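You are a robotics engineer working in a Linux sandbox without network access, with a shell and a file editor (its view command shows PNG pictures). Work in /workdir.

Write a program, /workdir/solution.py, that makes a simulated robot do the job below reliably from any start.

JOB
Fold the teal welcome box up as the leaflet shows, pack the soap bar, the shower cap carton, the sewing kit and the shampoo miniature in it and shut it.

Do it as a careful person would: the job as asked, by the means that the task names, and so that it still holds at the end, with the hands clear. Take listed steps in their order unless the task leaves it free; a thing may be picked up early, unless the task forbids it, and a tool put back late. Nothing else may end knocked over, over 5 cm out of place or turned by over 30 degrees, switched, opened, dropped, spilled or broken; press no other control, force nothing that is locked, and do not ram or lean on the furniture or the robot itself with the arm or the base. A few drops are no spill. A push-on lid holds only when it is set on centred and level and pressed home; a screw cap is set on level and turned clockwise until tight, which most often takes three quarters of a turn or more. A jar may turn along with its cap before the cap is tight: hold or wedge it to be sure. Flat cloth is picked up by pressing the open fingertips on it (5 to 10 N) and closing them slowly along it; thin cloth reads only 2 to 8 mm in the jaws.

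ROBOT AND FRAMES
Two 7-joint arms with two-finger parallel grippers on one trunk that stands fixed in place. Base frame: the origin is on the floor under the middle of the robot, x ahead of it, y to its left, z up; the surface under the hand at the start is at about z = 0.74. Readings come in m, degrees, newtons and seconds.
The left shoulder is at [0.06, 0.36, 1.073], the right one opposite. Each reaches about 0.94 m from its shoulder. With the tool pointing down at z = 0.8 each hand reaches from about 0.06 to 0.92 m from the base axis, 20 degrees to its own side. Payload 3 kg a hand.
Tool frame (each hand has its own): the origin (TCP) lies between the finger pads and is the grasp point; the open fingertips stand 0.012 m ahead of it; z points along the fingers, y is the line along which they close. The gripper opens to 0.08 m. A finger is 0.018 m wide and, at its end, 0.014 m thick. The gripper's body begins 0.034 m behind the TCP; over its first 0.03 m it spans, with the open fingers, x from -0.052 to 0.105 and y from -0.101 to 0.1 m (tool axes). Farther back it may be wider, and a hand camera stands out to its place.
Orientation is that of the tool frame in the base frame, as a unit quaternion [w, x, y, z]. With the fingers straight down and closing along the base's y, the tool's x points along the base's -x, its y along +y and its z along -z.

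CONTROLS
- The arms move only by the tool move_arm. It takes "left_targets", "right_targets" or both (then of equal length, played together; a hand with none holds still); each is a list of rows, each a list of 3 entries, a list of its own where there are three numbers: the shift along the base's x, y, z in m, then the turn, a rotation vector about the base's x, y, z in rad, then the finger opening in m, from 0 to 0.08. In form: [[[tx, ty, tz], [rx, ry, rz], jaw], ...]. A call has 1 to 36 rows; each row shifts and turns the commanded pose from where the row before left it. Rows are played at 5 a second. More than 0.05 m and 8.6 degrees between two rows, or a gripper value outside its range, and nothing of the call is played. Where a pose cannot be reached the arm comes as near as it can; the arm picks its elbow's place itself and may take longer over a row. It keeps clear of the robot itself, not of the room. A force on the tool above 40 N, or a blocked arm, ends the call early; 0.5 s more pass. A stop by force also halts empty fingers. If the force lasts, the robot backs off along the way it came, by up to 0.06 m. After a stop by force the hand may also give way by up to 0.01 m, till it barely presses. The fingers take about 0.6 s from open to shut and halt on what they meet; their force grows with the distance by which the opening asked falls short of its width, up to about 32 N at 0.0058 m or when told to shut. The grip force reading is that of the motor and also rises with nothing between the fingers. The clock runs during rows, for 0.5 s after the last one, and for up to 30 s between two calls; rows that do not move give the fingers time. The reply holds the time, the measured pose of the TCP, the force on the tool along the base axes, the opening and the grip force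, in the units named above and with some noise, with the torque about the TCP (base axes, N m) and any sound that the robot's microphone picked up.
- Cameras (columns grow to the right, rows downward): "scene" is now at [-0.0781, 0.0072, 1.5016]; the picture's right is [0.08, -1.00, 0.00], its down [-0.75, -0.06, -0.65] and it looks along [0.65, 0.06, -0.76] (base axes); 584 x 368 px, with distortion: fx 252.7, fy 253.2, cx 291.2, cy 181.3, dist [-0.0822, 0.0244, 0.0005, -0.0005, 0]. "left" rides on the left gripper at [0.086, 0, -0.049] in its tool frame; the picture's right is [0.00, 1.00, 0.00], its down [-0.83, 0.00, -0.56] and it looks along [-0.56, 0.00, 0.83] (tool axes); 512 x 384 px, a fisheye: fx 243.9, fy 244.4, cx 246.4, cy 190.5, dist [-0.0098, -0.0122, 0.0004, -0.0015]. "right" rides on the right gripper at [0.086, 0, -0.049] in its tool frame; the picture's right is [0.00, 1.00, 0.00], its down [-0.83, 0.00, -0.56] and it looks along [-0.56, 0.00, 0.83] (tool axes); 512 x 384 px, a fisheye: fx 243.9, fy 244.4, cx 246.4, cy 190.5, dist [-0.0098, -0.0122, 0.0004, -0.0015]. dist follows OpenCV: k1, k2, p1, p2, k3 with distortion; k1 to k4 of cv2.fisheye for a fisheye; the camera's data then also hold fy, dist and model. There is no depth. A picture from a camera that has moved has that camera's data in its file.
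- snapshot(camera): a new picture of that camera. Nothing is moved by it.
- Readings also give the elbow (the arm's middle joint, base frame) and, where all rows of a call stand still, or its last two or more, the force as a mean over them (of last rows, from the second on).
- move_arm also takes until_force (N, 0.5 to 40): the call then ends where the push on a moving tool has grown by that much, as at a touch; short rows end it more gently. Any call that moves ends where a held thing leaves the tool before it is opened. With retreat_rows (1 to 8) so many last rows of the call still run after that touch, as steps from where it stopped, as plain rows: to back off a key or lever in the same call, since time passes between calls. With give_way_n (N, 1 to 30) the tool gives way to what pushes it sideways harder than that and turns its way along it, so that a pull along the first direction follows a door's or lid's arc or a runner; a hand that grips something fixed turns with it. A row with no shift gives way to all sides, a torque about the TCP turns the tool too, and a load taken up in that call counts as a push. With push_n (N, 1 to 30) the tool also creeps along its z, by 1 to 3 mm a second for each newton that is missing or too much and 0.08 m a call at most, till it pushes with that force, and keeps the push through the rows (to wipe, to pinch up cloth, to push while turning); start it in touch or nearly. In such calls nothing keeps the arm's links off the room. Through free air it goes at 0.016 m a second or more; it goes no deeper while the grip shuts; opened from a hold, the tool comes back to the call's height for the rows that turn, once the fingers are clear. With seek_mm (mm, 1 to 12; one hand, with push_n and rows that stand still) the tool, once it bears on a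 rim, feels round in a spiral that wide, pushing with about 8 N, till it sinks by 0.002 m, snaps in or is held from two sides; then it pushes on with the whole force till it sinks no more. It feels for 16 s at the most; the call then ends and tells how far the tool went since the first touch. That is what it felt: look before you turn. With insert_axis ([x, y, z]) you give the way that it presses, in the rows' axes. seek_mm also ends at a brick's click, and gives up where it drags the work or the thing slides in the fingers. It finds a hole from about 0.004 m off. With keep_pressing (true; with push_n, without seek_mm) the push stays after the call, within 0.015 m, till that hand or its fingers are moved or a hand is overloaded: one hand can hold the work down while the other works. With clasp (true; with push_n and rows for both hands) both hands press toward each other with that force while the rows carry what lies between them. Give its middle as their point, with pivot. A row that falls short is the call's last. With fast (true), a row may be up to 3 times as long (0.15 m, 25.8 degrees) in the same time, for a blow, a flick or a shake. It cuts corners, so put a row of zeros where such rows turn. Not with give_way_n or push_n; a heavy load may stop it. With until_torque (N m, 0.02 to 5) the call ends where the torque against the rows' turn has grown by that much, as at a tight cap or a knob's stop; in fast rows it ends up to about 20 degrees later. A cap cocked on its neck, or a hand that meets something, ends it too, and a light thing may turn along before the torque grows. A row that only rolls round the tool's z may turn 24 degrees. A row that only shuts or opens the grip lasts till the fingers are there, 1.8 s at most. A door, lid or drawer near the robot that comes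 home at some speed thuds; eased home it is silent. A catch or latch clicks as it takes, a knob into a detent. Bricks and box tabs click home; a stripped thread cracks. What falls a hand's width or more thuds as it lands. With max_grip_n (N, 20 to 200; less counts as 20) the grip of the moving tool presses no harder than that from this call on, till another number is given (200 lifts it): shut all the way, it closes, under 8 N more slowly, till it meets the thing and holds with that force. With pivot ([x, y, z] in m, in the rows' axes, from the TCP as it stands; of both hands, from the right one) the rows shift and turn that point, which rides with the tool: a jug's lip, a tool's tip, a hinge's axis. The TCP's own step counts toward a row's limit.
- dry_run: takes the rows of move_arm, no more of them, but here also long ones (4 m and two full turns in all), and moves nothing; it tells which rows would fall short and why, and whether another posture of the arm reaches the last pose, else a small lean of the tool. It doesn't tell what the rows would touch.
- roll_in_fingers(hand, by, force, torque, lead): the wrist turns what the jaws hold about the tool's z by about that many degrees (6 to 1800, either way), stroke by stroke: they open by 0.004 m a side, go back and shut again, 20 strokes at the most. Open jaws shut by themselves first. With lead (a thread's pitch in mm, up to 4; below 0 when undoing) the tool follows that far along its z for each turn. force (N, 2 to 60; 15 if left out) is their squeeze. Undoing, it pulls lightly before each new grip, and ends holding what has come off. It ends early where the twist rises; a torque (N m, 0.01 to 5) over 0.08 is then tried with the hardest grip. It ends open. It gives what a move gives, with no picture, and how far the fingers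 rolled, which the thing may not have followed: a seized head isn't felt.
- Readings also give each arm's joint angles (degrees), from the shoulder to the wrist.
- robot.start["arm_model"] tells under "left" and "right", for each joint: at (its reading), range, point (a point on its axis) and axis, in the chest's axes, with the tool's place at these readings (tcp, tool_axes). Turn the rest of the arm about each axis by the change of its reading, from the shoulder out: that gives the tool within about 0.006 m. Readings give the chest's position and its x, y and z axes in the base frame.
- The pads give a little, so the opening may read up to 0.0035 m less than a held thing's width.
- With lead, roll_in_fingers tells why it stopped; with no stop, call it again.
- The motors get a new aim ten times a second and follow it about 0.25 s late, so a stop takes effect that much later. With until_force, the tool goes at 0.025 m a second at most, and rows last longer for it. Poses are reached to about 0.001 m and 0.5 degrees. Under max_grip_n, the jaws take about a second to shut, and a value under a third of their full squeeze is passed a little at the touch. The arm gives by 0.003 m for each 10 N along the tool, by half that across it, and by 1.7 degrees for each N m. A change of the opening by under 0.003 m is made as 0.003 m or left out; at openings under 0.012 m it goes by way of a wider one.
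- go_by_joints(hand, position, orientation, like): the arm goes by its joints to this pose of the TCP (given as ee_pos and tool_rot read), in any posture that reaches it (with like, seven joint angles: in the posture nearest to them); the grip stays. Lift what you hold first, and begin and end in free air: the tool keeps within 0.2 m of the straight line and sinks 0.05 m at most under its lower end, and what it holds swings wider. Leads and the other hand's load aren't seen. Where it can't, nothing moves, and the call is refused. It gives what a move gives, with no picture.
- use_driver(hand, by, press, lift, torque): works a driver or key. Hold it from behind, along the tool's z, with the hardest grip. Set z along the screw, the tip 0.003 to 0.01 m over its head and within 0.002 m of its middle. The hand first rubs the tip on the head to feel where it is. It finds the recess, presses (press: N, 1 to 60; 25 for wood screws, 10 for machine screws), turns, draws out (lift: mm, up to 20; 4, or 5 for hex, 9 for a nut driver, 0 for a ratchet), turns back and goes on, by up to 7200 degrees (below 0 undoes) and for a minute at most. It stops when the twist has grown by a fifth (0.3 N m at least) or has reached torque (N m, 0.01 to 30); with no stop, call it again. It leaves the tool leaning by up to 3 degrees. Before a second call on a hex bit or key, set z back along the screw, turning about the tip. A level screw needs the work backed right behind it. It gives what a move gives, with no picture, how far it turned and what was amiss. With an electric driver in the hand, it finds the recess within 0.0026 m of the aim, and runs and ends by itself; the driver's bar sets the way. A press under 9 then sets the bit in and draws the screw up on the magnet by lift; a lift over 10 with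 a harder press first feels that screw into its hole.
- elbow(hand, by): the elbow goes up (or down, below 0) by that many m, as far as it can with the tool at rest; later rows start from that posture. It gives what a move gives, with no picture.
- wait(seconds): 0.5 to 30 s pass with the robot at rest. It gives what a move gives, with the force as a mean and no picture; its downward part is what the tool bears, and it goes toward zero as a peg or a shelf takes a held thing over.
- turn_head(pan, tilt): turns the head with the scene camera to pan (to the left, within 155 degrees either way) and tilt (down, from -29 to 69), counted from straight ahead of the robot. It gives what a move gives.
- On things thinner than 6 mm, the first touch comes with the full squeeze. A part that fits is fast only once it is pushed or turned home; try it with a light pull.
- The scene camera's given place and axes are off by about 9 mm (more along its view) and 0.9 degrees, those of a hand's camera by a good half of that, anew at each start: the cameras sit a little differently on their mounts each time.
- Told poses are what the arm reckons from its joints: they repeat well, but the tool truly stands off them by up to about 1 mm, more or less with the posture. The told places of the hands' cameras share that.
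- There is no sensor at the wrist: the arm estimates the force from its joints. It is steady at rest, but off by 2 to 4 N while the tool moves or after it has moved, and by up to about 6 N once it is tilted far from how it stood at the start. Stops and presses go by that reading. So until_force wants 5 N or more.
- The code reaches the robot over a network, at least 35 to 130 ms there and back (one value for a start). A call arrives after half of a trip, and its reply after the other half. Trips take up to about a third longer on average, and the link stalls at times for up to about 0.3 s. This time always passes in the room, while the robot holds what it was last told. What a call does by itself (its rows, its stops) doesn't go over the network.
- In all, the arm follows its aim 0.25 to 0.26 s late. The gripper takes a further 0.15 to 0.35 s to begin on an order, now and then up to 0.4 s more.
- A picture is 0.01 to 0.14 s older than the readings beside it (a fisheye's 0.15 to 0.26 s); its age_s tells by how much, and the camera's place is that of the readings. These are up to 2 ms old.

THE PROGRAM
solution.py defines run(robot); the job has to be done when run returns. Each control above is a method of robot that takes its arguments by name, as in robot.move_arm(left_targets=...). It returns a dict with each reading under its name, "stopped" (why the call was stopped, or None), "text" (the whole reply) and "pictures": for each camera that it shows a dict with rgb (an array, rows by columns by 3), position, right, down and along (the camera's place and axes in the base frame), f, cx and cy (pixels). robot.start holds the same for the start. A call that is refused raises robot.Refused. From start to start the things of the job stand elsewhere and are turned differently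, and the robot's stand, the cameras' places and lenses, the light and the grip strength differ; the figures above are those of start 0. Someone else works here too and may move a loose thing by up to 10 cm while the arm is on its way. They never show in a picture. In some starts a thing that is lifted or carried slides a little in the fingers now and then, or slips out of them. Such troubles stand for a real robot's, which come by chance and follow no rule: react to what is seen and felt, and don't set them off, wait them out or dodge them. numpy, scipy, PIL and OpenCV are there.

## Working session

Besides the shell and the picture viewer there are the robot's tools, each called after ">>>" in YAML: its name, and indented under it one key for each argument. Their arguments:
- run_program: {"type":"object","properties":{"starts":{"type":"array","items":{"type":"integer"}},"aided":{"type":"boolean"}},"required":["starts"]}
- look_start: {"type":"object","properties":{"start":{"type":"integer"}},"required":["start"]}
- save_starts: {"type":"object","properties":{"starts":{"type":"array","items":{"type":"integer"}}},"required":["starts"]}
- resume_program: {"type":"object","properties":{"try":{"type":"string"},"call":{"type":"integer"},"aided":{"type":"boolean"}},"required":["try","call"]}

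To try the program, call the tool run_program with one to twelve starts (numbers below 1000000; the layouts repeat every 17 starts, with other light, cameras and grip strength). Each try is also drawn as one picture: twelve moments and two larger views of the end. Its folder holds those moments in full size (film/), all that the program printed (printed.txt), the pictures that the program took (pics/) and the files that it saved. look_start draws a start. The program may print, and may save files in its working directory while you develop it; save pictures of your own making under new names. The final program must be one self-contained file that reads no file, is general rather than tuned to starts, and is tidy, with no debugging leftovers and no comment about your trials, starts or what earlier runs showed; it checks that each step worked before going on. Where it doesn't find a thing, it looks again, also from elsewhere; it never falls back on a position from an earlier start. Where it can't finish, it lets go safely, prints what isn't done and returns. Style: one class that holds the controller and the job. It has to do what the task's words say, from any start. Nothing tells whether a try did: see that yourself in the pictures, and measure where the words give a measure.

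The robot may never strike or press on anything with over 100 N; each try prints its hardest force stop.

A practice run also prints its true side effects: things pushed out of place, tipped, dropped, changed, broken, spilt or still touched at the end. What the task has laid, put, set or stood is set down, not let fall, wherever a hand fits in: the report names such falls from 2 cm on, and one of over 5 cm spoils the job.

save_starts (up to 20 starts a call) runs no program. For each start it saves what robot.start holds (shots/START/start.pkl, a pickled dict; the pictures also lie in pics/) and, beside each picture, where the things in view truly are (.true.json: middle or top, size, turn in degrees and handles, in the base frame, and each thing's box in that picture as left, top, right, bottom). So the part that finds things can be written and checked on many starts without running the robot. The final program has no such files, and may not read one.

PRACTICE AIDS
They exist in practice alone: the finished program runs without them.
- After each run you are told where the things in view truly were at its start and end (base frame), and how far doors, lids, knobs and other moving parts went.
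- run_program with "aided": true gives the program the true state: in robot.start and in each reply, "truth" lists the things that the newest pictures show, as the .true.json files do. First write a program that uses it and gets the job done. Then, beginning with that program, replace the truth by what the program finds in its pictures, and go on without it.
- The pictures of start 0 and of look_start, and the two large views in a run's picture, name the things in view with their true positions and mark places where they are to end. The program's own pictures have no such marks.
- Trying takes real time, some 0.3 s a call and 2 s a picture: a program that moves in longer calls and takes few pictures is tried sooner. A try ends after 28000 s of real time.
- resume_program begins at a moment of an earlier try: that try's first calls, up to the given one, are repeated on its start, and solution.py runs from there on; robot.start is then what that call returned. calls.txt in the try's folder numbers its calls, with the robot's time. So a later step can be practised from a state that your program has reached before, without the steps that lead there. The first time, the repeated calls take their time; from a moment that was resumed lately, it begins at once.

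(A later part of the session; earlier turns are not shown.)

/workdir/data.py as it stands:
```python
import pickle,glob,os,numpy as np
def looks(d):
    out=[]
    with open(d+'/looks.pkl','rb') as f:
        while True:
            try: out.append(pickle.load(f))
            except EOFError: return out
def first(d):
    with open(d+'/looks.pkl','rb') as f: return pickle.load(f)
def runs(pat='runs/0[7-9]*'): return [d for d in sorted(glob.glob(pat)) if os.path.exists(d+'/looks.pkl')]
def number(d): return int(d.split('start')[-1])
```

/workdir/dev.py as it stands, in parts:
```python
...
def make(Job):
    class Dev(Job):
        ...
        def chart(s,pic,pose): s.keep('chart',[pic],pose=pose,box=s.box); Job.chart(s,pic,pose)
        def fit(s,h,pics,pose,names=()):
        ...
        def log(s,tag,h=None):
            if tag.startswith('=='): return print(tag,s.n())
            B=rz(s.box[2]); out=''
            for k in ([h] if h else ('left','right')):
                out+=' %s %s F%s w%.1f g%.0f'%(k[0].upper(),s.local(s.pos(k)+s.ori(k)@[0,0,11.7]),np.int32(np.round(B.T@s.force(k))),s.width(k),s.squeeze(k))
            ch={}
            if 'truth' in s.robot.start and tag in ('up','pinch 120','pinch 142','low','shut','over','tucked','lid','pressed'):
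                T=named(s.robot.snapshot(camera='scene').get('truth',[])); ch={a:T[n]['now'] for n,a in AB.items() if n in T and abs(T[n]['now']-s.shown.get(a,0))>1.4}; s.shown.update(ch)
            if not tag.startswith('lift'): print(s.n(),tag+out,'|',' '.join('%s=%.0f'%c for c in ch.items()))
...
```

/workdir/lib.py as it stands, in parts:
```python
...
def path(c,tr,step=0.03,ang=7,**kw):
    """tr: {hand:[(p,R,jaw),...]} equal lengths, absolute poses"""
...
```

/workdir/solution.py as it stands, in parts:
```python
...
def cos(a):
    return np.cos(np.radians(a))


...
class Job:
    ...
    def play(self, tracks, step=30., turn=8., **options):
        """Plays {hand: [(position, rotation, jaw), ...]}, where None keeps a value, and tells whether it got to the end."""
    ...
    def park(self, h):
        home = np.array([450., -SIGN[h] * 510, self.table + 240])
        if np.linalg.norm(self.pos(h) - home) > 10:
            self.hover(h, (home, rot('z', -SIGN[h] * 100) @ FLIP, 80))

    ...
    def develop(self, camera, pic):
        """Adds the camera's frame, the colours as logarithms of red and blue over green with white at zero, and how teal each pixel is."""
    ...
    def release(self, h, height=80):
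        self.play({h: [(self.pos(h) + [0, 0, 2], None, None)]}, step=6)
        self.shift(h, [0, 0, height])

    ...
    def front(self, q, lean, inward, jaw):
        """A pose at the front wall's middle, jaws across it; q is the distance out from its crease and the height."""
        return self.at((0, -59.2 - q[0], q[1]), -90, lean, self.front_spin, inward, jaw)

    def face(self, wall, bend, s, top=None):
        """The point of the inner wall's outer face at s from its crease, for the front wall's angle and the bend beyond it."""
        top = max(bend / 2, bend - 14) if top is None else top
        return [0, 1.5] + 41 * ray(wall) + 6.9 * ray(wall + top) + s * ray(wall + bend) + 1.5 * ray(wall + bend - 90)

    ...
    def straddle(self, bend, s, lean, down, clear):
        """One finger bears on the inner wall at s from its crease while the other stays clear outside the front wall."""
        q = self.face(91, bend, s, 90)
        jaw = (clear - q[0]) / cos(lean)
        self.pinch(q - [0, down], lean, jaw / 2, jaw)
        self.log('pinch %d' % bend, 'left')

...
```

```bash
cd /workdir; ls runs/080_start34 | head; sed -n 700,714p runs/080_start34/calls.txt | cut -c1-400; sed -n 745,755p runs/080_start46/calls.txt | cut -c1-400
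```

```text
calls.txt
film
film.png
log.txt
looks.pkl
pics
printed.txt
solution.py
700 1280.8 s move_arm
701 1284.9 s go_by_joints
702 1286.1 s move_arm
703 1287.5 s move_arm
704 1287.6 s snapshot
705 1288.8 s move_arm
706 1288.9 s snapshot
707 1290.0 s move_arm
708 1291.6 s move_arm
709 1293.0 s move_arm
710 1297.1 s go_by_joints
711 1298.3 s move_arm
712 1298.4 s snapshot
713 1299.6 s move_arm
714 1303.6 s go_by_joints
745 1338.3 s go_by_joints
746 1339.5 s move_arm
747 1340.7 s move_arm
748 1340.7 s snapshot
749 1341.8 s move_arm
750 1343.6 s move_arm
751 1345.0 s move_arm
752 1347.9 s go_by_joints
753 1349.1 s move_arm
754 1349.2 s snapshot
755 1350.4 s move_arm
```

```bash
cd /workdir; ls runs/080_start34/pics | wc -l; ls runs/080_start34/pics | sed -n '1,5p'; cat tile.py; cat vtest.py | head -50
```

```text
266
000_left.json
000_left.png
000_right.json
000_right.png
000_scene.json
import sys,cv2,numpy as np
# tile.py out cols scale x0,y0,x1,y1 files...
out,cols,sc,box=sys.argv[1],int(sys.argv[2]),float(sys.argv[3]),sys.argv[4]
ims=[]
for f in sys.argv[5:]:
    im=cv2.imread(f)
    if box!='-': x0,y0,x1,y1=map(int,box.split(',')); im=im[y0:y1,x0:x1]
    im=cv2.resize(im,None,fx=sc,fy=sc,interpolation=cv2.INTER_CUBIC); cv2.putText(im,f.split('/')[-1][:-4],(3,14),0,0.45,(0,255,255),1); ims.append(im)
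H=max(i.shape[0] for i in ims);W=max(i.shape[1] for i in ims)
ims=[cv2.copyMakeBorder(i,0,H-i.shape[0],0,W-i.shape[1],0) for i in ims]
while len(ims)%cols: ims.append(ims[0]*0)
cv2.imwrite(out,np.vstack([np.hstack(ims[i:i+cols]) for i in range(0,len(ims),cols)]))
"""Replays saved looks (new format). usage: vtest.py run idx... [-d] (-d draws /tmp/a.png)"""
import sys,time,pickle,numpy as np,cv2,data,dev
from solution import *
np.set_printoptions(precision=1,suppress=True,linewidth=200)
class R: start=pickle.load(open('/workdir/shots/7/start.pkl','rb'))
class V(Job):
    def debug(s,pic,*a): s.dbg[id(pic['rgb'])]=(pic,*a)
def draw(j,z=2):
    out=[]
    for pic,owner,spots,px,ac,miss,st in j.dbg.values():
        im=cv2.resize(pic['rgb'][:,:,::-1],None,fx=z,fy=z,interpolation=cv2.INTER_CUBIC)
        for p,m,s in zip(px,miss,st): cv2.circle(im,tuple(np.int32((p*z+(z-1)/2)*8)),10,(0,0,255) if s<.3 else (255,255,255) if abs(m)<.7 else (255,0,255) if m>0 else (0,255,255),-1,cv2.LINE_AA,3)
        out.append(im)
    return out
def pics_of(j,l):
    j.white=dict(l['white']); return [j.develop(l.get('h','scene'),dict(p,rgb=cv2.imdecode(p['rgb'],1))) for p in l['pics']]
def charted(L):
    j=V(R); j.dbg={}; l=[l for l in L if l['kind']=='chart'][-1]; j.box=l['box']; j.chart(pics_of(j,l)[0],l['pose']); return j
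def refit(j,l,mount=True):
    if mount: j.mount=dict(l['mount'])
    j.angle=dict(l['angle']); j.box=l['pose'].copy(); j.dbg={}; ok=j.fit(l['h'],pics_of(j,l),l['pose'],l['names']); b=dev.pose_of(l['T'])
    e=np.zeros(3) if b is None else j.box-b; e[2]=wrap(e[2]); return ok,e,{n:j.angle[n]-l['T'][n]['now'] for n in dev.AB if n in l['T']}
if __name__=='__main__':
    L=data.looks('runs/'+sys.argv[1]); j=V(R); ims=[]
    for i in [int(a) for a in sys.argv[2:] if a!='-d']:
        l=L[i]; ok,e,err=refit(j,l); print(i,l['h'],l['names'],ok,j.found,e,' '.join('%s=%.1f/%.1f'%(dev.AB[n],j.angle[n],l['T'][n]['now']) for n in err if n in l['names'] or abs(err[n])>1),j.mount[l['h']]); ims+=draw(j)
    if '-d' in sys.argv:
        while len(ims)%2: ims.append(ims[0]*0)
        cv2.imwrite('/tmp/a.png',np.vstack([np.hstack(ims[k:k+2]) for k in range(0,len(ims),2)]))
```

```bash
cd /workdir; ls runs/080_start34/pics | tr '\n' ' ' | cut -c1-3000; echo; python - <<'E'
import data,cv2,numpy as np
ims=[]
for r,ii in (('080_start34',(29,31)),('080_start46',(31,34))):
    L=data.looks('runs/'+r)
    for i in ii: ims.append(cv2.imdecode(L[i]['pics'][0]['rgb'],1)[:,:,::-1])
cv2.imwrite('/tmp/a.png',np.vstack([np.hstack(ims[:2]),np.hstack(ims[2:])]))
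E
```

```text
000_left.json 000_left.png 000_right.json 000_right.png 000_scene.json 000_scene.png 006_scene.json 006_scene.png 009_right.json 009_right.png 013_right.json 013_right.png 017_right.json 017_right.png 043_right.json 043_right.png 047_right.json 047_right.png 079_right.json 079_right.png 082_right.json 082_right.png 1005_left.json 1005_left.png 1010_left.json 1010_left.png 1017_left.json 1017_left.png 101_right.json 101_right.png 1022_left.json 1022_left.png 1028_left.json 1028_left.png 1039_left.json 1039_left.png 1042_left.json 1042_left.png 1045_left.json 1045_left.png 104_right.json 104_right.png 1050_left.json 1050_left.png 1056_left.json 1056_left.png 1061_left.json 1061_left.png 1067_left.json 1067_left.png 1073_left.json 1073_left.png 1079_left.json 1079_left.png 1084_left.json 1084_left.png 1090_left.json 1090_left.png 1095_left.json 1095_left.png 1101_left.json 1101_left.png 1106_left.json 1106_left.png 1112_left.json 1112_left.png 1117_left.json 1117_left.png 1123_left.json 1123_left.png 117_right.json 117_right.png 121_right.json 121_right.png 126_left.json 126_left.png 130_left.json 130_left.png 133_left.json 133_left.png 160_left.json 160_left.png 164_left.json 164_left.png 193_left.json 193_left.png 196_left.json 196_left.png 212_left.json 212_left.png 215_left.json 215_left.png 230_right.json 230_right.png 233_right.json 233_right.png 238_left.json 238_left.png 242_left.json 242_left.png 276_right.json 276_right.png 279_right.json 279_right.png 311_left.json 311_left.png 314_left.json 314_left.png 349_left.json 349_left.png 352_left.json 352_left.png 377_left.json 377_left.png 381_left.json 381_left.png 398_left.json 398_left.png 401_left.json 401_left.png 425_left.json 425_left.png 429_left.json 429_left.png 430_scene.json 430_scene.png 463_left.json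 463_left.png 466_left.json 466_left.png 479_scene.json 479_scene.png 485_scene.json 485_scene.png 495_scene.json 495_scene.png 497_scene.json 497_scene.png 507_scene.json 507_scene.png 519_right.json 519_right.png 522_right.json 522_right.png 549_right.json 549_right.png 552_right.json 552_right.png 579_right.json 579_right.png 582_right.json 582_right.png 607_right.json 607_right.png 610_right.json 610_right.png 637_right.json 637_right.png 640_right.json 640_right.png 664_right.json 664_right.png 667_right.json 667_right.png 691_right.json 691_right.png 694_right.json 694_right.png 720_right.json 720_right.png 723_right.json 723_right.png 747_right.json 747_right.png 750_right.json 750_right.png 755_left.json 755_left.png 760_left.json 760_left.png 762_left.json 762_left.png 769_left.json 769_left.png 774_left.json 774_left.png 780_left.json 780_left.png 785_left.json 785_left.png 791_left.json 791_left.png 796_left.json 796_left.png 802_left.json 802_left.png 807_left.json 807_left.png 814_left.json 814_left.png 819_left.json 819_left.png 825_left.json 825_left.png 830_left.json 830_left.png 836_left.json 836_left.png 847_left.json 847_left.png 850_left.json 850_left.png 853_left.j
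```

View /tmp/a.png

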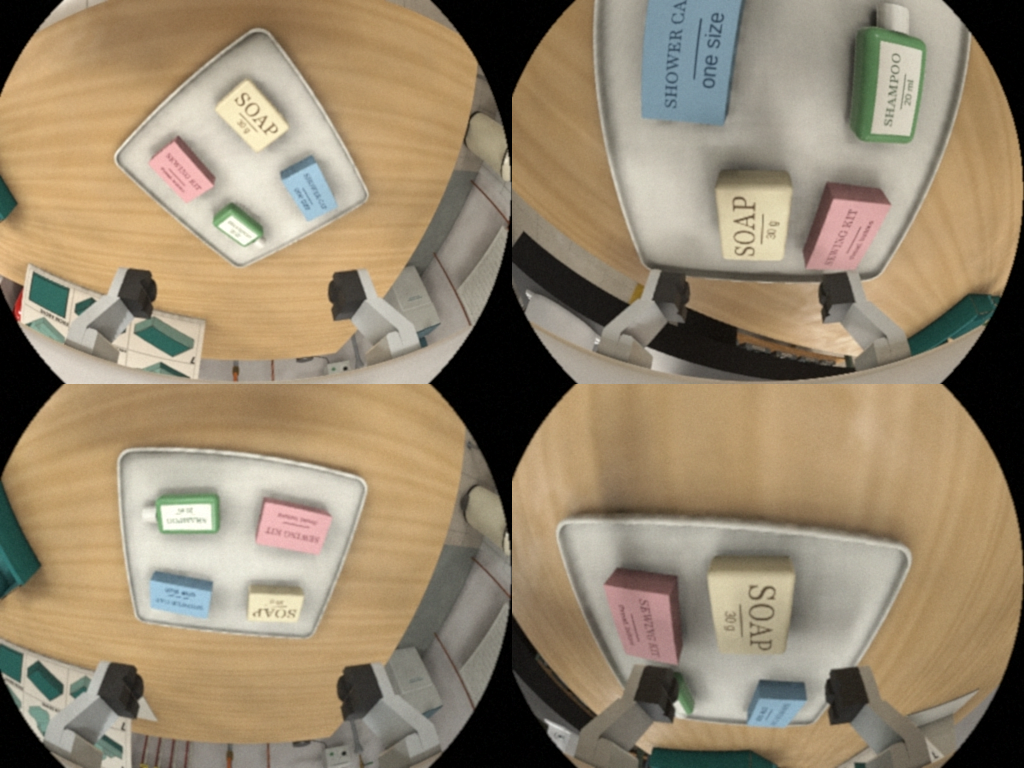

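```bash
cd /workdir; for s in 37 45 49; do echo "#### $s"; sed -n '/== roll/,$p' runs/080_start$s/log.txt | cut -c1-170 | awk '/Trouble/{n++} n<1' | head -50; done
```

```text
#### 37
== roll the front wall over #351
#388 L20 l 2 ok 578 7/0 509,-189,200 [-0.7 -1.2 -0.1] WT=4/7 7 6 6 12 11 10 9 7 6 
#415 L21 l 2 ok 575 7/0 509,-190,200 [-0.7 -2.3 -0.3] WT=10/13 6 6 4 10 8 7 5 10 8 
#442 L22 l 2 ok 577 7/0 509,-190,200 [-0.5 -2.3 -0.3] WT=24/24 2 9 7 6 4 2 10 
#477 L23 l 2 ok 608 8/0 510,-191,200 [-0.2 -2.3 -0.1] FW=27/27 WT=25/25  
#490 up L [ -0.3 -48.6  57.1] F[-2 -4  4] w12.2 g0 | RS=88 lfe=90 rfe=90 FW=91 WT=50 IW=9
#491 flat L [ -0.3 -40.9  45.8] F[ 1 -3  7] w13.2 g1 | 
#492 pinch 86 L [ -0.1 -51.2  44.3] F[0 0 2] w43.2 g0 | 
#493 pinch 92 L [ -0.  -51.2  39.3] F[0 0 4] w46.3 g0 | 
#494 pinch 105 L [ -0.3 -46.6  34.2] F[ 2 -3  7] w39.1 g0 | 
#496 pinch 120 L [ -0.4 -45.   28.7] F[ 0 -2  8] w37.2 g3 | LS=91 lfe=93 rfe=93 FW=86 WT=94 IW=23
   ! #502 stopped in row 6 (left hand): the held thing left the tool; the commanded pose is now the measured one
   ! #503 stopped in row 5 (left hand): the held thing left the tool; the commanded pose is now the measured one
   ! #504 stopped in row 4 (left hand): the held thing left the tool; the commanded pose is now the measured one
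#505 pinch 135 L [  0.  -45.   20.2] F[ 1 -2  3] w33.6 g2 | 
#507 pinch 142 L [ -0.4 -45.1  16.2] F[-2 -1  7] w33.6 g2 | RS=92 lfe=90 rfe=90 FW=88 WT=99 IW=40
#509 low L [ -0.4 -45.7   5.5] F[ 2 -2  4] w34.3 g4 | IW=42
#517 shut L [  0.4 -55.4   5.6] F[-1  0  1] w18.7 g16 | WT=81 IW=85
#### 45
== roll the front wall over #273
#309 L15 l 2 ok 578 6/0 534,-191,-158 [2.7 0.4 1.1] WT=4/7 7 6 6 6 15 14 11 10 8 
#336 L16 l 2 ok 587 6/0 534,-191,-158 [2.8 0.  1.2] WT=9/11 8 7 7 5 15 12 11 9 7 
   ! #346 stopped in row 2 (left hand): the held thing left the tool; the commanded pose is now the measured one
The wall top: the left hand was stopped.
#353 L17 l 2 ok 575 7/0 534,-193,-158 [2.2 0.4 0.9] WT=12/13 6 
   ! #365 stopped in row 2 (left hand): the held thing left the tool; the commanded pose is now the measured one
The wall top: the left hand was stopped.
#372 L18 l 2 ok 567 6/0 537,-198,-159 [2.9 0.2 0.9] WT=12/12 2 6 4 
   ! #381 stopped in row 3 (left hand): the force on the tool passed its limit at 40 N (the readings are from after the 
The wall top: the left hand was stopped.
#389 L19 l 2 ok 558 6/0 543,-213,-158 [ 2.4 -0.   0.9] WT=11/?  
   ! #403 stopped in row 2 (left hand): the held thing left the tool; the commanded pose is now the measured one
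The wall top: the left hand was stopped.
#411 L20 l 2 ok 430 2/0 552,-231,-158 [3.  0.9 0.9] WT=9/? 4 2 8 10 8 <<<
#439 L21 l 2 ok 441 3/0 552,-232,-158 [2.8 0.9 1. ] WT=19/? 4 3 7 5 4 3 3 
#475 L22 l 2 ok 622 5/0 551,-234,-158 [ 2.1 -1.2  0.9] FW=27/25 WT=21/23  
#489 up L [  0.2 -47.7  58.4] F[ 3 -5  3] w12.3 g0 | LS=87 lfe=90 rfe=90 FW=91 WT=48 IW=10 BW=2
#490 flat L [ -1.3 -40.4  45.2] F[ 1 -4  5] w12.3 g0 | 
#491 pinch 86 L [ -1.6 -51.   46.1] F[0 2 2] w42.7 g1 | 
#492 pinch 92 L [ -1.2 -50.4  40.6] F[ 0 -1  4] w45.5 g0 | 
#493 pinch 105 L [ -1.2 -45.5  34.3] F[-1 -3  4] w39.8 g0 | 
#495 pinch 120 L [ -1.7 -44.8  29. ] F[ 1 -5  9] w37.4 g1 | LS=90 FW=88 WT=98 IW=14 BW=-0
#501 pinch 135 L [ -1.8 -44.   21.3] F[-1 -1  5] w33.2 g0 | 
#503 pinch 142 L [ -1.3 -44.5  16.2] F[-2 -4  6] w33.9 g2 | FW=91 IW=37
#505 low L [ -0.7 -44.5   5.8] F[ 0 -4  5] w34.1 g3 | IW=42
   ! #506 stopped in row 4 (left hand): the held thing left the tool; the commanded pose is now the measured one
   ! #507 stopped in row 1 (left hand): the held thing left the tool; the commanded pose is now the measured one
#515 shut L [ -0.1 -55.8   5.2] F[ 0  0 -1] w20.9 g18 | lfe=88 rfe=87 FW=47 WT=67 IW=51
#### 49
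== roll the front wall over #309
#345 L17 l 2 ok 553 6/0 532,-196,200 [-1.7 -2.3 -0.3] WT=4/7 8 7 6 6 14 13 11 8 7 
#372 L18 l 2 ok 548 6/0 532,-196,200 [-1.3 -1.8 -0.4] WT=9/11 7 7 6 4 13 12 9 8 5 
   ! #386 stopped in row 2 (left hand): the held thing left the tool; the commanded pose is now the measured one
The wall top: the left hand was stopped.
#394 L19 l 2 ok 540 5/0 537,-207,200 [-1.5 -2.4 -0.3] WT=9/? 3 2 7 8 6 
   ! #404 stopped in row 2 (left hand): the held thing left the tool; the commanded pose is now the measured one
The wall top: the left hand was stopped.
#412 L20 l 2 ok 535 6/0 541,-216,200 [-1.4 -2.7 -0.4] WT=11/? 3 
   ! #428 stopped in row 2 (left hand): the held thing left the tool; the commanded pose is now the measured one
The wall top: the left hand was stopped.
#436 L21 l 2 ok 473 5/0 550,-242,199 [-1.6 -3.  -0.2] WT=9/? 2 10 8 10 5 4 4 
#464 L22 l 2 ok 449 5/0 551,-244,199 [-1.6 -2.5 -0.3] WT=18/? 6 4 3 10 7 5 4 
#500 L23 l 2 ok 598 5/0 551,-245,199 [-0.9 -2.1 -0.4] FW=27/27 WT=21/22  
#513 up L [ -0.9 -47.7  59.7] F[ 1 -5  3] w12.6 g0 | RS=87 rfe=90 FW=91 WT=47 IW=10 BW=2
#514 flat L [ -1.3 -40.5  46.3] F[-1 -4  5] w12.6 g0 | 
#515 pinch 86 L [ -1.4 -50.6  46.9] F[-1  1  4] w42.7 g0 | 
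#516 pinch 92 L [ -1.4 -50.   41.8] F[-1  0  4] w45.6 g0 | 
#517 pinch 105 L [ -1.1 -46.   35.4] F[0 0 4] w39.8 g1 | 
#519 pinch 120 L [ -1.3 -44.6  30.2] F[-1 -4  8] w37.1 g1 | RS=90 FW=88 WT=98 IW=14 BW=-0
#525 pinch 135 L [ -1.5 -43.9  23.8] F[ 0 -2  9] w33.7 g1 | 
#527 pinch 142 L [ -1.3 -43.9  18. ] F[ 0 -1  9] w33.8 g1 | FW=91 IW=35
#529 low L [ -1.7 -44.1   7.5] F[ 1 -3  6] w34.5 g4 | IW=41
   ! #530 stopped in row 4 (left hand): the held thing left the tool; the commanded pose is now the measured one
#538 shut L [  1.1 -56.2   5.6] F[-1 -1  3] w17.9 g16 | FW=88 WT=79 IW=88
```

```bash
cd /workdir; for s in 34 35 38 39 40 41 46 47 50; do echo "#### $s"; sed -n '/== roll/,/== raise the lid/p' runs/080_start$s/log.txt | cut -c1-150 | sed -n '/ up L/,$p' | grep -v "^==" ; done
```

```text
#### 34
#430 up L [ -0.3 -48.   58.9] F[-1 -2  3] w12.4 g0 | RS=88 lfe=92 rfe=91 FW=91 WT=49 IW=9 BW=2
#431 flat L [ -1.1 -40.4  45.7] F[-2 -2  5] w12.7 g0 | 
#432 pinch 86 L [ -1.  -51.5  45.7] F[-3  3  3] w42.8 g1 | 
#433 pinch 92 L [ -1.1 -50.   40.3] F[-2  3  5] w45.6 g0 | 
#434 pinch 105 L [ -1.  -46.3  34.4] F[-2  0  4] w39.1 g2 | 
#436 pinch 120 L [ -1.6 -45.3  29. ] F[-2  0  9] w36.9 g2 | FW=88 WT=98 IW=16 BW=-0
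   ! #442 stopped in row 6 (left hand): the held thing left the tool; the commanded pose is now the measured one
   ! #443 stopped in row 1 (left hand): the held thing left the tool; the commanded pose is now the measured one
#444 pinch 135 L [ -0.3 -45.2  20.1] F[-2  1  3] w32.9 g4 | 
#446 pinch 142 L [ -0.  -45.   16.8] F[-4  0  6] w32.2 g2 | RS=91 lfe=90 FW=90 IW=39
#448 low L [  0.4 -45.1   6.4] F[-3 -1  5] w32.5 g4 | IW=45
   ! #449 stopped in row 4 (left hand): the held thing left the tool; the commanded pose is now the measured one
   ! #455 stopped in row 4 (left hand): the held thing left the tool; the commanded pose is now the measured one
#458 shut L [ -0.5 -55.8   5.4] F[-1  1  0] w9.3 g21 | rfe=90 WT=80 IW=100
   ! #462 heard: click, click
#### 35
#404 up L [  0.3 -46.7  60.9] F[-2 -5  6] w13.3 g0 | RS=88 lfe=90 FW=91 WT=47 IW=9 BW=2
#405 flat L [  0.1 -39.9  46.4] F[-3 -5  6] w13.3 g0 | 
#406 pinch 86 L [ -0.4 -50.7  47.2] F[-3  0  5] w42.1 g0 | 
#407 pinch 92 L [ -0.4 -50.2  41.4] F[-4  0  6] w45.2 g0 | 
#408 pinch 105 L [ -0.3 -45.7  35.5] F[-2  0  7] w39.4 g0 | 
#410 pinch 120 L [ -0.3 -43.8  30.4] F[-3 -2  7] w36.7 g1 | RS=92 lfe=95 rfe=95 FW=88 WT=98 IW=15 BW=-0
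#416 pinch 135 L [ -0.4 -43.8  22.1] F[-3  1  4] w33.5 g1 | 
#418 pinch 142 L [ -0.4 -44.8  16.3] F[-3  1  6] w33.5 g1 | LS=92 lfe=90 rfe=91 IW=40
#420 low L [ -0.5 -44.7   7.1] F[-2 -2  5] w34.3 g3 | IW=42
#428 shut L [  0.4 -55.2   5.9] F[-2  0  3] w9.4 g20 | FW=90 WT=72 IW=109
#433 push 6 L [  0.1 -55.2  12. ] F[ 0 -3 10] w9.4 g25 | 
#434 push 5 L [ -0.8 -53.3  11.6] F[ 0 -1 13] w9.7 g20 | 
   ! #435 heard: click, click
#435 push 4 L [ -0.8 -53.5  11.3] F[-1 -4 13] w10.5 g20 | 
#### 38
#392 up L [ -0.  -47.4  58.8] F[ 0 -4  4] w12.4 g0 | RS=89 lfe=92 rfe=90 FW=91 WT=48 IW=9 BW=2
#393 flat L [ -0.4 -40.2  46. ] F[ 1 -8 10] w12.8 g0 | 
#394 pinch 86 L [ -0.  -51.3  45.2] F[1 1 5] w42.8 g1 | 
#395 pinch 92 L [ -0.1 -50.8  40. ] F[0 0 6] w46.1 g0 | 
#396 pinch 105 L [ -0.5 -46.4  35.1] F[ 1 -2  8] w39.9 g0 | 
#398 pinch 120 L [ -0.4 -44.3  29. ] F[ 1 -2  9] w37.1 g0 | FW=86 WT=94 IW=22 BW=-0
#404 pinch 135 L [ -0.9 -45.3  22.4] F[ 1 -3 11] w33.8 g2 | 
#406 pinch 142 L [ -1.1 -45.   15.6] F[-1  0  7] w33.8 g3 | RS=91 lfe=90 FW=88 WT=98 IW=41
#408 low L [ -0.5 -45.3   5.4] F[ 1 -2  7] w34.3 g4 | IW=42
   ! #410 stopped in row 4 (left hand): the held thing left the tool; the commanded pose is now the measured one
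   ! #413 stopped in row 4 (left hand): the held thing left the tool; the commanded pose is now the measured one
   ! #416 stopped in row 4 (left hand): the held thing left the tool; the commanded pose is now the measured one
#419 shut L [ -0.  -55.9   5.7] F[1 0 2] w9.4 g22 | FW=90 WT=72 IW=108
#424 push 6 L [ -0.3 -55.   12.2] F[ 3 -5 13] w9.4 g22 | 
#425 push 5 L [ -0.3 -54.7  11.9] F[ 2 -7 14] w9.5 g21 | 
   ! #426 heard: click, click
#426 push 4 L [ -0.9 -53.8  11.6] F[ 3 -5 16] w10.7 g21 | 
#### 39
#421 up L [  0.5 -48.4  59.6] F[ 2 -7  2] w12.7 g0 | RS=87 lfe=92 rfe=91 FW=91 WT=46 IW=12 BW=3
#422 flat L [  0.1 -40.8  46.1] F[-1 -4  5] w12.7 g0 | 
#423 pinch 86 L [  0.1 -51.6  46.5] F[0 1 3] w42.9 g0 | 
#424 pinch 92 L [  0.2 -50.4  41.2] F[1 0 3] w46.0 g1 | 
#425 pinch 105 L [ -0.1 -46.2  34.9] F[-1  1  4] w39.3 g1 | 
#427 pinch 120 L [ -0.1 -45.5  29.5] F[ 0 -3  8] w36.9 g3 | RS=90 rfe=89 FW=87 WT=94 IW=21 BW=-0
#433 pinch 135 L [ -0.8 -45.4  23. ] F[-2 -3  8] w32.2 g3 | 
#435 pinch 142 L [ -0.4 -45.5  16.1] F[0 1 7] w32.0 g2 | FW=88 WT=97 IW=43
#437 low L [ -0.5 -45.2   5.7] F[ 0 -2  3] w33.5 g3 | lfe=90
   ! #442 stopped in row 4 (left hand): the held thing left the tool; the commanded pose is now the measured one
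   ! #444 stopped in row 4 (left hand): the held thing left the tool; the commanded pose is now the measured one
#447 shut L [ -0.2 -55.9   5.3] F[ 0 -2  0] w9.4 g22 | WT=80 IW=101
   ! #451 heard: click, click
#### 40
#502 up L [  0.1 -48.3  59.1] F[ 0 -4  3] w12.8 g0 | lfe=90 rfe=90 FW=91 WT=38 IW=19
#503 flat L [ -0.2 -40.3  46.7] F[-1 -3  8] w12.8 g0 | 
#504 pinch 86 L [  0.1 -50.8  47.2] F[-1  1  5] w42.9 g0 | 
#505 pinch 92 L [  0.3 -50.5  41.1] F[0 2 5] w46.1 g0 | 
#506 pinch 105 L [  0.3 -46.   34.7] F[0 1 5] w41.3 g0 | 
#508 pinch 120 L [  0.4 -44.8  28.2] F[-1  0  6] w36.5 g1 | FW=88 WT=96
#514 pinch 135 L [  0.2 -43.8  21.7] F[0 1 6] w34.6 g0 | 
#516 pinch 142 L [  0.1 -44.8  16.6] F[ 1 -3  6] w33.0 g4 | WT=98 IW=40
#518 low L [ -0.1 -44.7   5.7] F[-1 -2  4] w33.0 g4 | IW=45
   ! #519 stopped in row 3 (left hand): the held thing left the tool; the commanded pose is now the measured one
   ! #521 stopped in row 4 (left hand): the held thing left the tool; the commanded pose is now the measured one
#528 shut L [  0.1 -56.    5.3] F[ 0 -1  0] w9.3 g19 | FW=90 WT=72 IW=109
#533 push 6 L [ -0.4 -55.   12.3] F[ 1 -5 10] w9.3 g26 | 
#534 push 5 L [ -0.7 -54.6  12. ] F[ 1 -5 12] w9.6 g20 | 
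   ! #535 heard: click, click
#535 push 4 L [ -0.7 -53.8  11.6] F[ 1 -4 12] w10.6 g20 | 
#### 41
#446 up L [  0.1 -47.5  60.1] F[ 2 -4  5] w12.2 g0 | LS=87 lfe=90 rfe=90 FW=91 WT=47 IW=9 BW=2
#447 flat L [ -0.7 -40.9  46. ] F[ 1 -1  7] w12.2 g0 | 
#448 pinch 86 L [ -0.6 -51.2  46.7] F[-1  2  6] w42.2 g0 | 
#449 pinch 92 L [ -0.5 -50.5  41. ] F[-3 -1  6] w45.2 g0 | 
#450 pinch 105 L [ -0.4 -46.3  35. ] F[-3 -1  6] w40.7 g0 | 
#452 pinch 120 L [ -0.5 -44.7  30.1] F[ 0 -1  8] w36.5 g1 | LS=90 FW=87 WT=98 IW=14 BW=-0
#458 pinch 135 L [ -0.8 -44.4  23.2] F[ 0  0 10] w33.1 g1 | 
#460 pinch 142 L [ -0.9 -44.1  16.9] F[-2  1  7] w33.4 g2 | FW=90 IW=38
#462 low L [ -1.  -45.    6.4] F[0 1 7] w33.8 g3 | IW=43
#470 shut L [ -0.4 -56.5   4.9] F[0 2 3] w9.1 g20 | WT=72 IW=108
#475 push 6 L [ -0.6 -55.8  11.5] F[ 1 -4 13] w9.1 g26 | 
#476 push 5 L [ -0.5 -55.2  11.1] F[ 2 -4 13] w9.9 g21 | 
   ! #477 heard: click, click
#477 push 4 L [ -1.2 -54.5  10.7] F[ 0  0 14] w10.6 g20 | 
#### 46
#456 up L [  0.5 -47.8  59.1] F[-1 -4  4] w13.0 g0 | RS=86 lfe=92 rfe=91 FW=91 WT=47 IW=8
#457 flat L [  0.2 -40.2  46.3] F[ 0 -3  7] w13.0 g0 | 
#458 pinch 86 L [  0.3 -50.3  46.2] F[-1  1  4] w43.2 g1 | 
#459 pinch 92 L [ -0.1 -50.2  40.8] F[0 2 5] w46.4 g0 | 
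#460 pinch 105 L [ -0.1 -46.2  34.5] F[-1  0  5] w41.5 g0 | 
#462 pinch 120 L [ -0.2 -44.4  28.7] F[ 0 -1  8] w36.5 g0 | RS=90 lfe=90 FW=87 WT=98 IW=17
#468 pinch 135 L [  0.  -44.2  21.4] F[-2  1  6] w33.1 g1 | 
#470 pinch 142 L [ -0.4 -44.7  16. ] F[ 0 -2  6] w33.3 g2 | rfe=90 IW=41
#472 low L [ -0.6 -44.8   5.9] F[ 0 -2  6] w33.9 g4 | IW=44
   ! #478 stopped in row 4 (left hand): the held thing left the tool; the commanded pose is now the measured one
#481 shut L [ -0.4 -56.    5.2] F[1 0 1] w9.3 g20 | FW=90 WT=72 IW=108
#486 push 6 L [ -0.8 -54.7  12.2] F[ 3 -5 13] w9.3 g26 | 
#487 push 5 L [ -0.8 -54.   11.6] F[ 0 -5 12] w9.6 g20 | 
   ! #488 heard: click, click
#488 push 4 L [ -1.  -53.9  11.1] F[-2 -1 12] w10.7 g20 | 
#### 47
#414 up L [  0.2 -47.4  59.8] F[ 0 -2  3] w12.2 g0 | RS=87 lfe=91 rfe=90 FW=91 WT=48 IW=10 BW=3
#415 flat L [ -0.3 -40.   46.5] F[-2 -4  5] w12.2 g0 | 
#416 pinch 86 L [  0.2 -50.   47.5] F[0 0 5] w42.2 g0 | 
#417 pinch 92 L [  0.4 -50.4  41.5] F[-1  0  3] w45.4 g0 | 
#418 pinch 105 L [  0.2 -45.8  35.2] F[0 0 3] w40.4 g0 | 
#420 pinch 120 L [  0.1 -44.7  30.3] F[ 0 -4  8] w37.0 g2 | RS=91 FW=88 WT=98 IW=14 BW=-0
#426 pinch 135 L [ -0.6 -43.7  23. ] F[-2 -1  8] w33.4 g1 | 
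#428 pinch 142 L [ -0.4 -44.3  16.5] F[-1  1  5] w33.4 g1 | FW=91 IW=38
#430 low L [ -0.2 -44.4   7.2] F[-2 -2  5] w34.0 g4 | IW=42
   ! #436 stopped in row 4 (left hand): the held thing left the tool; the commanded pose is now the measured one
   ! #438 heard: click, click
#439 shut L [ -0.3 -55.5   5.3] F[-1 -1  1] w9.4 g20 | lfe=90 WT=80 IW=100
#### 50
#412 up L [ -0.8 -47.2  59. ] F[ 1 -4  2] w13.1 g0 | RS=89 lfe=90 FW=91 WT=48 IW=9 BW=2
#413 flat L [ -1.3 -39.7  45.5] F[ 1 -3  5] w13.1 g0 | 
#414 pinch 86 L [ -1.  -50.8  46.6] F[-2  1  2] w42.2 g0 | 
#415 pinch 92 L [ -1.3 -50.   41.1] F[ 0 -1  4] w45.4 g0 | 
#416 pinch 105 L [ -1.6 -46.4  35.3] F[ 1 -3  4] w39.4 g0 | 
#418 pinch 120 L [ -1.5 -44.4  30.3] F[ 2 -4  8] w37.0 g1 | LS=91 lfe=94 rfe=94 FW=87 WT=96 IW=17 BW=-0
#424 pinch 135 L [ -1.2 -44.9  22.7] F[ 0 -1  6] w33.6 g1 | 
#426 pinch 142 L [ -1.3 -44.7  14.7] F[0 1 2] w33.1 g1 | RS=92 lfe=90 rfe=90 WT=98 IW=43
#428 low L [ -1.3 -44.5   6.3] F[ 2 -4  4] w33.8 g3 | 
   ! #430 stopped in row 4 (left hand): the held thing left the tool; the commanded pose is now the measured one
   ! #433 stopped in row 4 (left hand): the held thing left the tool; the commanded pose is now the measured one
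#438 shut L [  0.3 -55.8   6. ] F[-1 -1  1] w9.4 g21 | FW=90 WT=71 IW=109
#443 push 6 L [ -0.  -55.3  12.1] F[ 2 -6 12] w9.4 g21 | 
#444 push 5 L [ -0.5 -54.3  11.8] F[ 1 -6 13] w9.7 g20 | 
   ! #445 heard: click, click
#445 push 4 L [ -0.9 -53.6  11.5] F[ 2 -4 11] w10.7 g20 | 
```

```bash
cd /workdir; ls; cat data.py; cat fake.py; grep -n "arm_model" *.py | head; for s in 37 45 49; do grep -n "scene" runs/080_start$s/calls.txt | head -3; ls runs/080_start$s/pics | grep scene.png | tr '\n' ' '; echo; done
```

```text
__pycache__
cal0.py
data.py
dev.py
dev_v1.py
exp.py
exp_all.py
exp_lid1.py
exp_lid2.py
exp_lid3.py
fake.py
geo.py
lay.py
lib.py
log.txt
mk.py
old_solution.py
pics
place.py
runs
shots
sol_v1.py
solution.py
start0
tile.py
vtest.py
vtest_v1.py
import pickle,glob,os,numpy as np
def looks(d):
    out=[]
    with open(d+'/looks.pkl','rb') as f:
        while True:
            try: out.append(pickle.load(f))
            except EOFError: return out
def first(d):
    with open(d+'/looks.pkl','rb') as f: return pickle.load(f)
def runs(pat='runs/0[7-9]*'): return [d for d in sorted(glob.glob(pat)) if os.path.exists(d+'/looks.pkl')]
def number(d): return int(d.split('start')[-1])
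"""Dry check against a robot that only follows its rows. usage: fake.py layout..."""
import pickle,numpy as np,sys,lib,dev,solution,lay,os,data,time
from solution import *
from scipy.spatial.transform import Rotation as Rot
OLD={data.number(d)%17:d for d in data.runs('runs/07*')}
class F:
    Refused=KeyError
    def __init__(s,N):
        s.start=pickle.load(open(f'shots/{N}/start.pkl','rb')); s.d=dict(s.start); s.d['text']='';s.d['stopped']=None
        if N in OLD: s.d['pictures']['scene']=data.first(OLD[N])['pic']
    def move_arm(s,**k):
        s.d=dict(s.d)
        for h in('left','right'):
            for t,w,j in k.get(h+'_targets',[]):
                assert np.linalg.norm(t)<=.05 and np.degrees(np.linalg.norm(w))<=8.6 and 0<=j<=.08,(t,w,j)
                s.d[h+'_ee_pos']=list(np.add(s.d[h+'_ee_pos'],t)); s.d[h+'_tool_rot']=lib.R2q(Rot.from_rotvec(w).as_matrix()@lib.q2R(s.d[h+'_tool_rot'])); s.d[h+'_grip_width']=max(j,s.least); s.d[h+'_grasp_force']=10; s.d[h+'_ft_force']=[0,0,25]; s.d['text']='click, click'
        return s.d
    least=0.0027
    def go_by_joints(s,hand,position,orientation,like):
        s.d=dict(s.d); s.d[hand+'_ee_pos']=position; s.d[hand+'_tool_rot']=orientation; s.d[hand+'_joint angles']=like; return s.d
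    def __getattr__(s,k): return lambda **kw: s.d
make=dev.make
for N in map(int,sys.argv[1:]):
    f=F(N); T=lay.things(N); where={n:np.r_[np.array(T[n]['centre'][:2])*1000,T[n]['yaw'],3.5] for n in ITEMS}; views=[]
    def make2(Job):
        D=make(Job)
        class E(D):
            def note(s,t=None):
                if t is not None: D.note(s,t)
            def fit(s,h,pics,pose,names=()):
                s.mount[h]=np.zeros(6)
                for n in names: s.angle[n]=14 if s.angle[n]<5 and 'ear' not in n and len(names)<2 else 30 if 'wall top' in names else 92
                return True
            def view(s,h,xy,bearing,away,height=160):
                t=time.time(); pic=D.view(s,h,xy,bearing,away,height); c=s.p[h][:2]+86*s.R[h][:2,0]-xy; b=np.degrees(np.arctan2(c[1],c[0]))
                views.append('%s%.0f/%.0f/%.0f'%(h[0],wrap(b-bearing),wrap(np.degrees(np.arctan2(s.R[h][1,0],s.R[h][0,0]))-b),np.linalg.norm(c)-away)+('(%.1fs)'%(time.time()-t) if time.time()-t>1.5 else '')); return pic
            def locate(s,h,*n): views.append('|'+','.join(dev.AB[k] for k in n)); D.locate(s,h,*n)
            def keep(s,*a,**k): pass
            def spot(s,h,pic,n,near): return where[n].copy()
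            def carry(s,n,i):
                f.least=0.034; D.carry(s,n,i); f.least=0.0027; x,y,az=ITEMS[n][3]; where[n]=np.r_[s.world(*([x,y]-19*ray(az)),0)[:2],s.box[2]+az+90,3]
            def push(s,n,*a):
                D.push(s,n,*a); x,y,az=ITEMS[n][3]; where[n][:2]=s.world(x,y,0)[:2]
        return E
    dev.make=make2
    dev.main(solution.Job,f)
    L=open('log.txt').read().split('\n'); print(N,'\n'.join([l for l in L if 'posture' in l or 'Trouble' in l or 'Error' in l or l.startswith('The ')][:8]+L[-2:-1]))
    print(' '.join(v if v[1:] not in('0/0/0','-0/0/0','0/-0/0','-0/-0/0','0/0/-0','-0/0/-0','0/-0/-0','-0/-0/-0') else '.' for v in views).replace('-0','0'))
old_solution.py:102:        model, start = self.robot.start['arm_model'][h], self.robot.start
old_solution.py:126:        low, high = np.transpose(self.robot.start['arm_model'][h]['range'])
sol_v1.py:220:        model, start = self.robot.start['arm_model'][h], self.robot.start
sol_v1.py:244:        low, high = np.transpose(self.robot.start['arm_model'][h]['range'])
solution.py:235:        model, start = self.robot.start['arm_model'][h], self.robot.start
solution.py:259:        low, high = np.transpose(self.robot.start['arm_model'][h]['range'])
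000_scene.png 006_scene.png 541_scene.png 547_scene.png 558_scene.png 560_scene.png 568_scene.png 598_scene.png 604_scene.png 612_scene.png 614_scene.png 622_scene.png 
000_scene.png 006_scene.png 436_scene.png 458_scene.png 487_scene.png 538_scene.png 544_scene.png 552_scene.png 554_scene.png 564_scene.png 594_scene.png 600_scene.png 612_scene.png 614_scene.png 622_scene.png 663_scene.png 669_scene.png 681_scene.png 683_scene.png 691_scene.png 731_scene.png 737_scene.png 747_scene.png 749_scene.png 757_scene.png 
000_scene.png 006_scene.png 445_scene.png 463_scene.png 487_scene.png 516_scene.png 566_scene.png 572_scene.png 580_scene.png 582_scene.png 591_scene.png 622_scene.png 628_scene.png 636_scene.png 638_scene.png 647_scene.png 678_scene.png 684_scene.png 695_scene.png 697_scene.png 705_scene.png 735_scene.png 741_scene.png 752_scene.png 754_scene.png 762_scene.png 
```

```bash
cd /workdir; cat >> dev.py <<'E'
def restore(j):
    """Takes up the state of the run whose calls.txt has this start's time; returns its name and call."""
    import glob,data
    t='%.1f s'%j.last['time_s']; hits=[]
    for d in sorted(glob.glob('/workdir/runs/0[89]*')+glob.glob('/workdir/runs/1*')):
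        if not os.path.exists(d+'/looks.pkl') or not os.path.exists(d+'/calls.txt'): continue
        hits+=[(d,int(l.split()[0])) for l in open(d+'/calls.txt') if ' '+t in l and 'snapshot' not in l and (os.path.basename(d),int(l.split()[0])) in j.points]
    d,n=hits[0]; L=[l for l in data.looks(d) if int(l['n'][1:])<=n]
    def pics(l): j.white=dict(l['white']); return [j.develop(l.get('h','scene'),dict(p,rgb=cv2.imdecode(p['rgb'],1))) for p in l['pics']]
    l=[l for l in L if l['kind']=='chart'][-1]; j.box=l['box']; type(j).__mro__[1].chart(j,pics(l)[0],l['pose'])
    l=[l for l in L if l['kind']=='fit'][-1]; j.mount=dict(l['mount']); j.angle=dict(l['angle']); j.box=l['pose'].copy()
    type(j).__mro__[1].fit(j,l['h'],pics(l),l['pose'],l['names']); j.robot._c[0]=n
    print('restored',d,n,j.box); return os.path.basename(d),n
E
sed -i "s/if 'truth' in s.robot.start and tag in (/if 'truth' in s.robot.start and tag.startswith('T') or 'truth' in s.robot.start and tag in (/" dev.py
cat > exp.py <<'E'
import dev
j.points=[('080_start37',491),('080_start45',490),('080_start49',514)]
dev.restore(j)
self=j; h='left'
self.front_spin = min((90, -90), key=lambda spin: cos(self.box[2] - 90 + spin))
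j.p[h],j.R[h]=j.front(j.face(91,88,33,58)-[0,5],1,20.5,13)[:2]; j.jaw[h]=13; j.jaw['right']=70
for row in ((86, 21, 2, 0, 14), (92, 23, 10, 0, 14), (105, 25, 10, 1, 7), (120, 28, 8, 1, 4)):
    self.straddle(*row)
self.release('right'); self.park('right')
self.straddle(135, 31, 4, 1, 3)
self.straddle(142, 36, 0, 1, 3)
def pinch(q, lean, inward, jaw, n=200):
    track = [self.front(q, lean + d, inward, jaw) for d in (0.1, -0.1, 0.1, 0)]
    any(self.play({'left': track}, step=3, max_grip_n=n) for _ in range(6))
for jaw,z in ((31,8),(27.9,4.5),(24,4.5),(20,4.5),(16,4.5),(12,4.5),(0,5.5)):
    pinch((1.5 - max(jaw, 10), z), 0, max(jaw, 10) / 2, jaw); self.log('T%d'%jaw,h)
for z, jaw in ((5.5, 13), (5.5, 16), (12, 16), (12, 0)):
    self.pinch((-3.4, z), 0, 0, jaw)
for z, lean in ((6, 0), (5, -4), (4, -8), (3, -12), (2, -15)):
    if self.clicks < 2:
        self.pinch((-3.4, z), lean, 0, 0)
        self.log('Tpush %d' % z, h)
E
grep -E "^(490|491|514) " runs/080_start{37,45,49}/calls.txt
```

```text
runs/080_start37/calls.txt:490 922.7 s snapshot
runs/080_start37/calls.txt:491 924.8 s move_arm
runs/080_start37/calls.txt:514 957.9 s move_arm
runs/080_start45/calls.txt:490 867.5 s move_arm
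runs/080_start45/calls.txt:491 869.6 s move_arm
runs/080_start45/calls.txt:514 900.2 s move_arm
runs/080_start49/calls.txt:490 927.4 s move_arm
runs/080_start49/calls.txt:491 928.4 s move_arm
runs/080_start49/calls.txt:514 967.9 s move_arm
```

>>> resume_program:
  try: "080_start45"
  call: 490
  aided: true

```text
start 45: the program ran to its end; ended at 861 s after 0 calls; force stops 2, the hardest at 40 N; side effects: welcome box lid is still touched; picture: runs/081_start45/film.png
truly, at the start (base frame, m): teal welcome box middle [0.532, -0.109, 0.741], turned -110.0 degrees; soap bar middle [0.65, 0.173, 0.752], turned -166.0 degrees; teal welcome box inside top [0.534, -0.11, 0.743], turned -110.0 degrees; shower cap carton middle [0.557, 0.155, 0.752], turned -175.0 degrees; sewing kit middle [0.634, 0.255, 0.752], turned -173.0 degrees; shampoo miniature middle [0.543, 0.239, 0.752], turned -164.0 degrees; teal welcome box right lid wing middle [0.643, -0.263, 0.741], turned to 0.0 degrees (shut 90.0, open 0.0); teal welcome box lid middle [0.677, -0.162, 0.741], turned to -0.0 degrees (shut 90.0, open 0.0); teal welcome box back wall middle [0.607, -0.137, 0.741], turned to -0.0 degrees (shut 90.0, open 0.0); teal welcome box right back ear middle [0.567, -0.246, 0.741], turned to 0.0 degrees (shut 90.0, open 0.0); teal welcome box lid flap middle [0.743, -0.186, 0.741], turned to -0.0 degrees (shut 90.0, open 0.0); teal welcome box right side middle [0.492, -0.22, 0.741], turned to 0.0 degrees (shut 90.0, open 0.0); teal welcome box left lid wing middle [0.716, -0.062, 0.741], turned to 0.0 degrees (shut 90.0, open 0.0); teal welcome box left back ear middle [0.646, -0.026, 0.741], turned to 0.0 degrees (shut 90.0, open 0.0); teal welcome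 box left side middle [0.572, 0.001, 0.741], turned to 0.0 degrees (shut 90.0, open 0.0); box leaflet middle [0.936, -0.156, 0.873], turned -92.0 degrees
truly, at the end (base frame, m): teal welcome box middle [0.539, -0.21, 0.742], turned -159.0 degrees; soap bar middle [0.65, 0.173, 0.752], turned -166.0 degrees; teal welcome box inside top [0.54, -0.211, 0.743], turned -159.0 degrees; shower cap carton middle [0.557, 0.155, 0.752], turned -175.0 degrees; sewing kit middle [0.634, 0.255, 0.752], turned -173.0 degrees; shampoo miniature middle [0.543, 0.239, 0.752], turned -164.0 degrees; teal welcome box back wall middle [0.568, -0.284, 0.741], turned to 0.3 degrees (shut 90.0, open 0.0); teal welcome box lid middle [0.595, -0.354, 0.741], turned to 0.1 degrees (shut 90.0, open 0.0); teal welcome box front wall middle [0.511, -0.135, 0.742], turned to -1.5 degrees (shut 90.0, open 0.0); teal welcome box left front ear middle [0.586, -0.131, 0.764], turned to 87.4 degrees (shut 90.0, open 0.0); teal welcome box left back ear middle [0.629, -0.237, 0.763], turned to 86.4 degrees (shut 90.0, open 0.0); teal welcome box right front ear middle [0.452, -0.182, 0.764], turned to 85.7 degrees (shut 90.0, open 0.0); teal welcome box right back ear middle [0.491, -0.291, 0.763], turned to 83.7 degrees (shut 90.0, open 0.0); teal welcome box left side middle [0.63, -0.175, 0.763], turned to 87.7 degrees (shut 90.0, open 0.0); teal welcome box wall top middle [0.502, -0.113, 0.742], turned to 7.3 degrees (shut 90.0, open 0.0); teal welcome box right side middle [0.449, -0.245, 0.763], turned to 88.1 degrees (shut 90.0, open 0.0)
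truly, parts that move: teal welcome box right lid wing turns from 90 (shut) to 0 (open) degrees: 0 at the start, 0 to 0.1 on the way, 0.1 at the end; teal welcome box lid turns from 90 (shut) to 0 (open) degrees: -0 at the start, -0 to 0.1 on the way, 0.1 at the end; teal welcome box back wall turns from 90 (shut) to 0 (open) degrees: -0 at the start, -0.1 to 0.5 on the way, 0.3 at the end; teal welcome box right back ear turns from 90 (shut) to 0 (open) degrees: 0 at the start, -60.6 to 141.8 on the way, 83.7 at the end; teal welcome box lid flap turns from 90 (shut) to 0 (open) degrees: -0 at the start, -0 to -0 on the way, 0 at the end; teal welcome box right side turns from 90 (shut) to 0 (open) degrees: 0 at the start, 0 to 154.9 on the way, 88.1 at the end; teal welcome box left lid wing turns from 90 (shut) to 0 (open) degrees: 0 at the start, 0 to 0.1 on the way, 0.1 at the end; teal welcome box left back ear turns from 90 (shut) to 0 (open) degrees: 0 at the start, -52.4 to 146.2 on the way, 86.4 at the end
```

```bash
cd /workdir; ls runs | tail -3; cat runs/081_start45/log.txt; diff <(cut -d' ' -f1-4 runs/081_start45/calls.txt) <(cut -d' ' -f1-4 runs/080_start45/calls.txt) | head -12; wc -l runs/081_start45/calls.txt; cat exp.py | head -5
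```

```text
080_start49
080_start50
081_start45
IndexError('list index out of range') [('<module>', 3), ('restore', 92)]
end #0 860.5 real 0
224,490c224,731
< 224 413.5 s go_by_joints
< 225 415.2 s move_arm
< 226 421.0 s move_arm
< 227 431.5 s wait
< 228 434.9 s move_arm
< 229 436.1 s move_arm
< 230 437.2 s move_arm
< 231 438.3 s move_arm
< 232 441.8 s go_by_joints
< 233 442.9 s move_arm
< 234 443.9 s move_arm
490 runs/081_start45/calls.txt
import dev
j.points=[('080_start37',491),('080_start45',490),('080_start49',514)]
dev.restore(j)
self=j; h='left'
self.front_spin = min((90, -90), key=lambda spin: cos(self.box[2] - 90 + spin))
```

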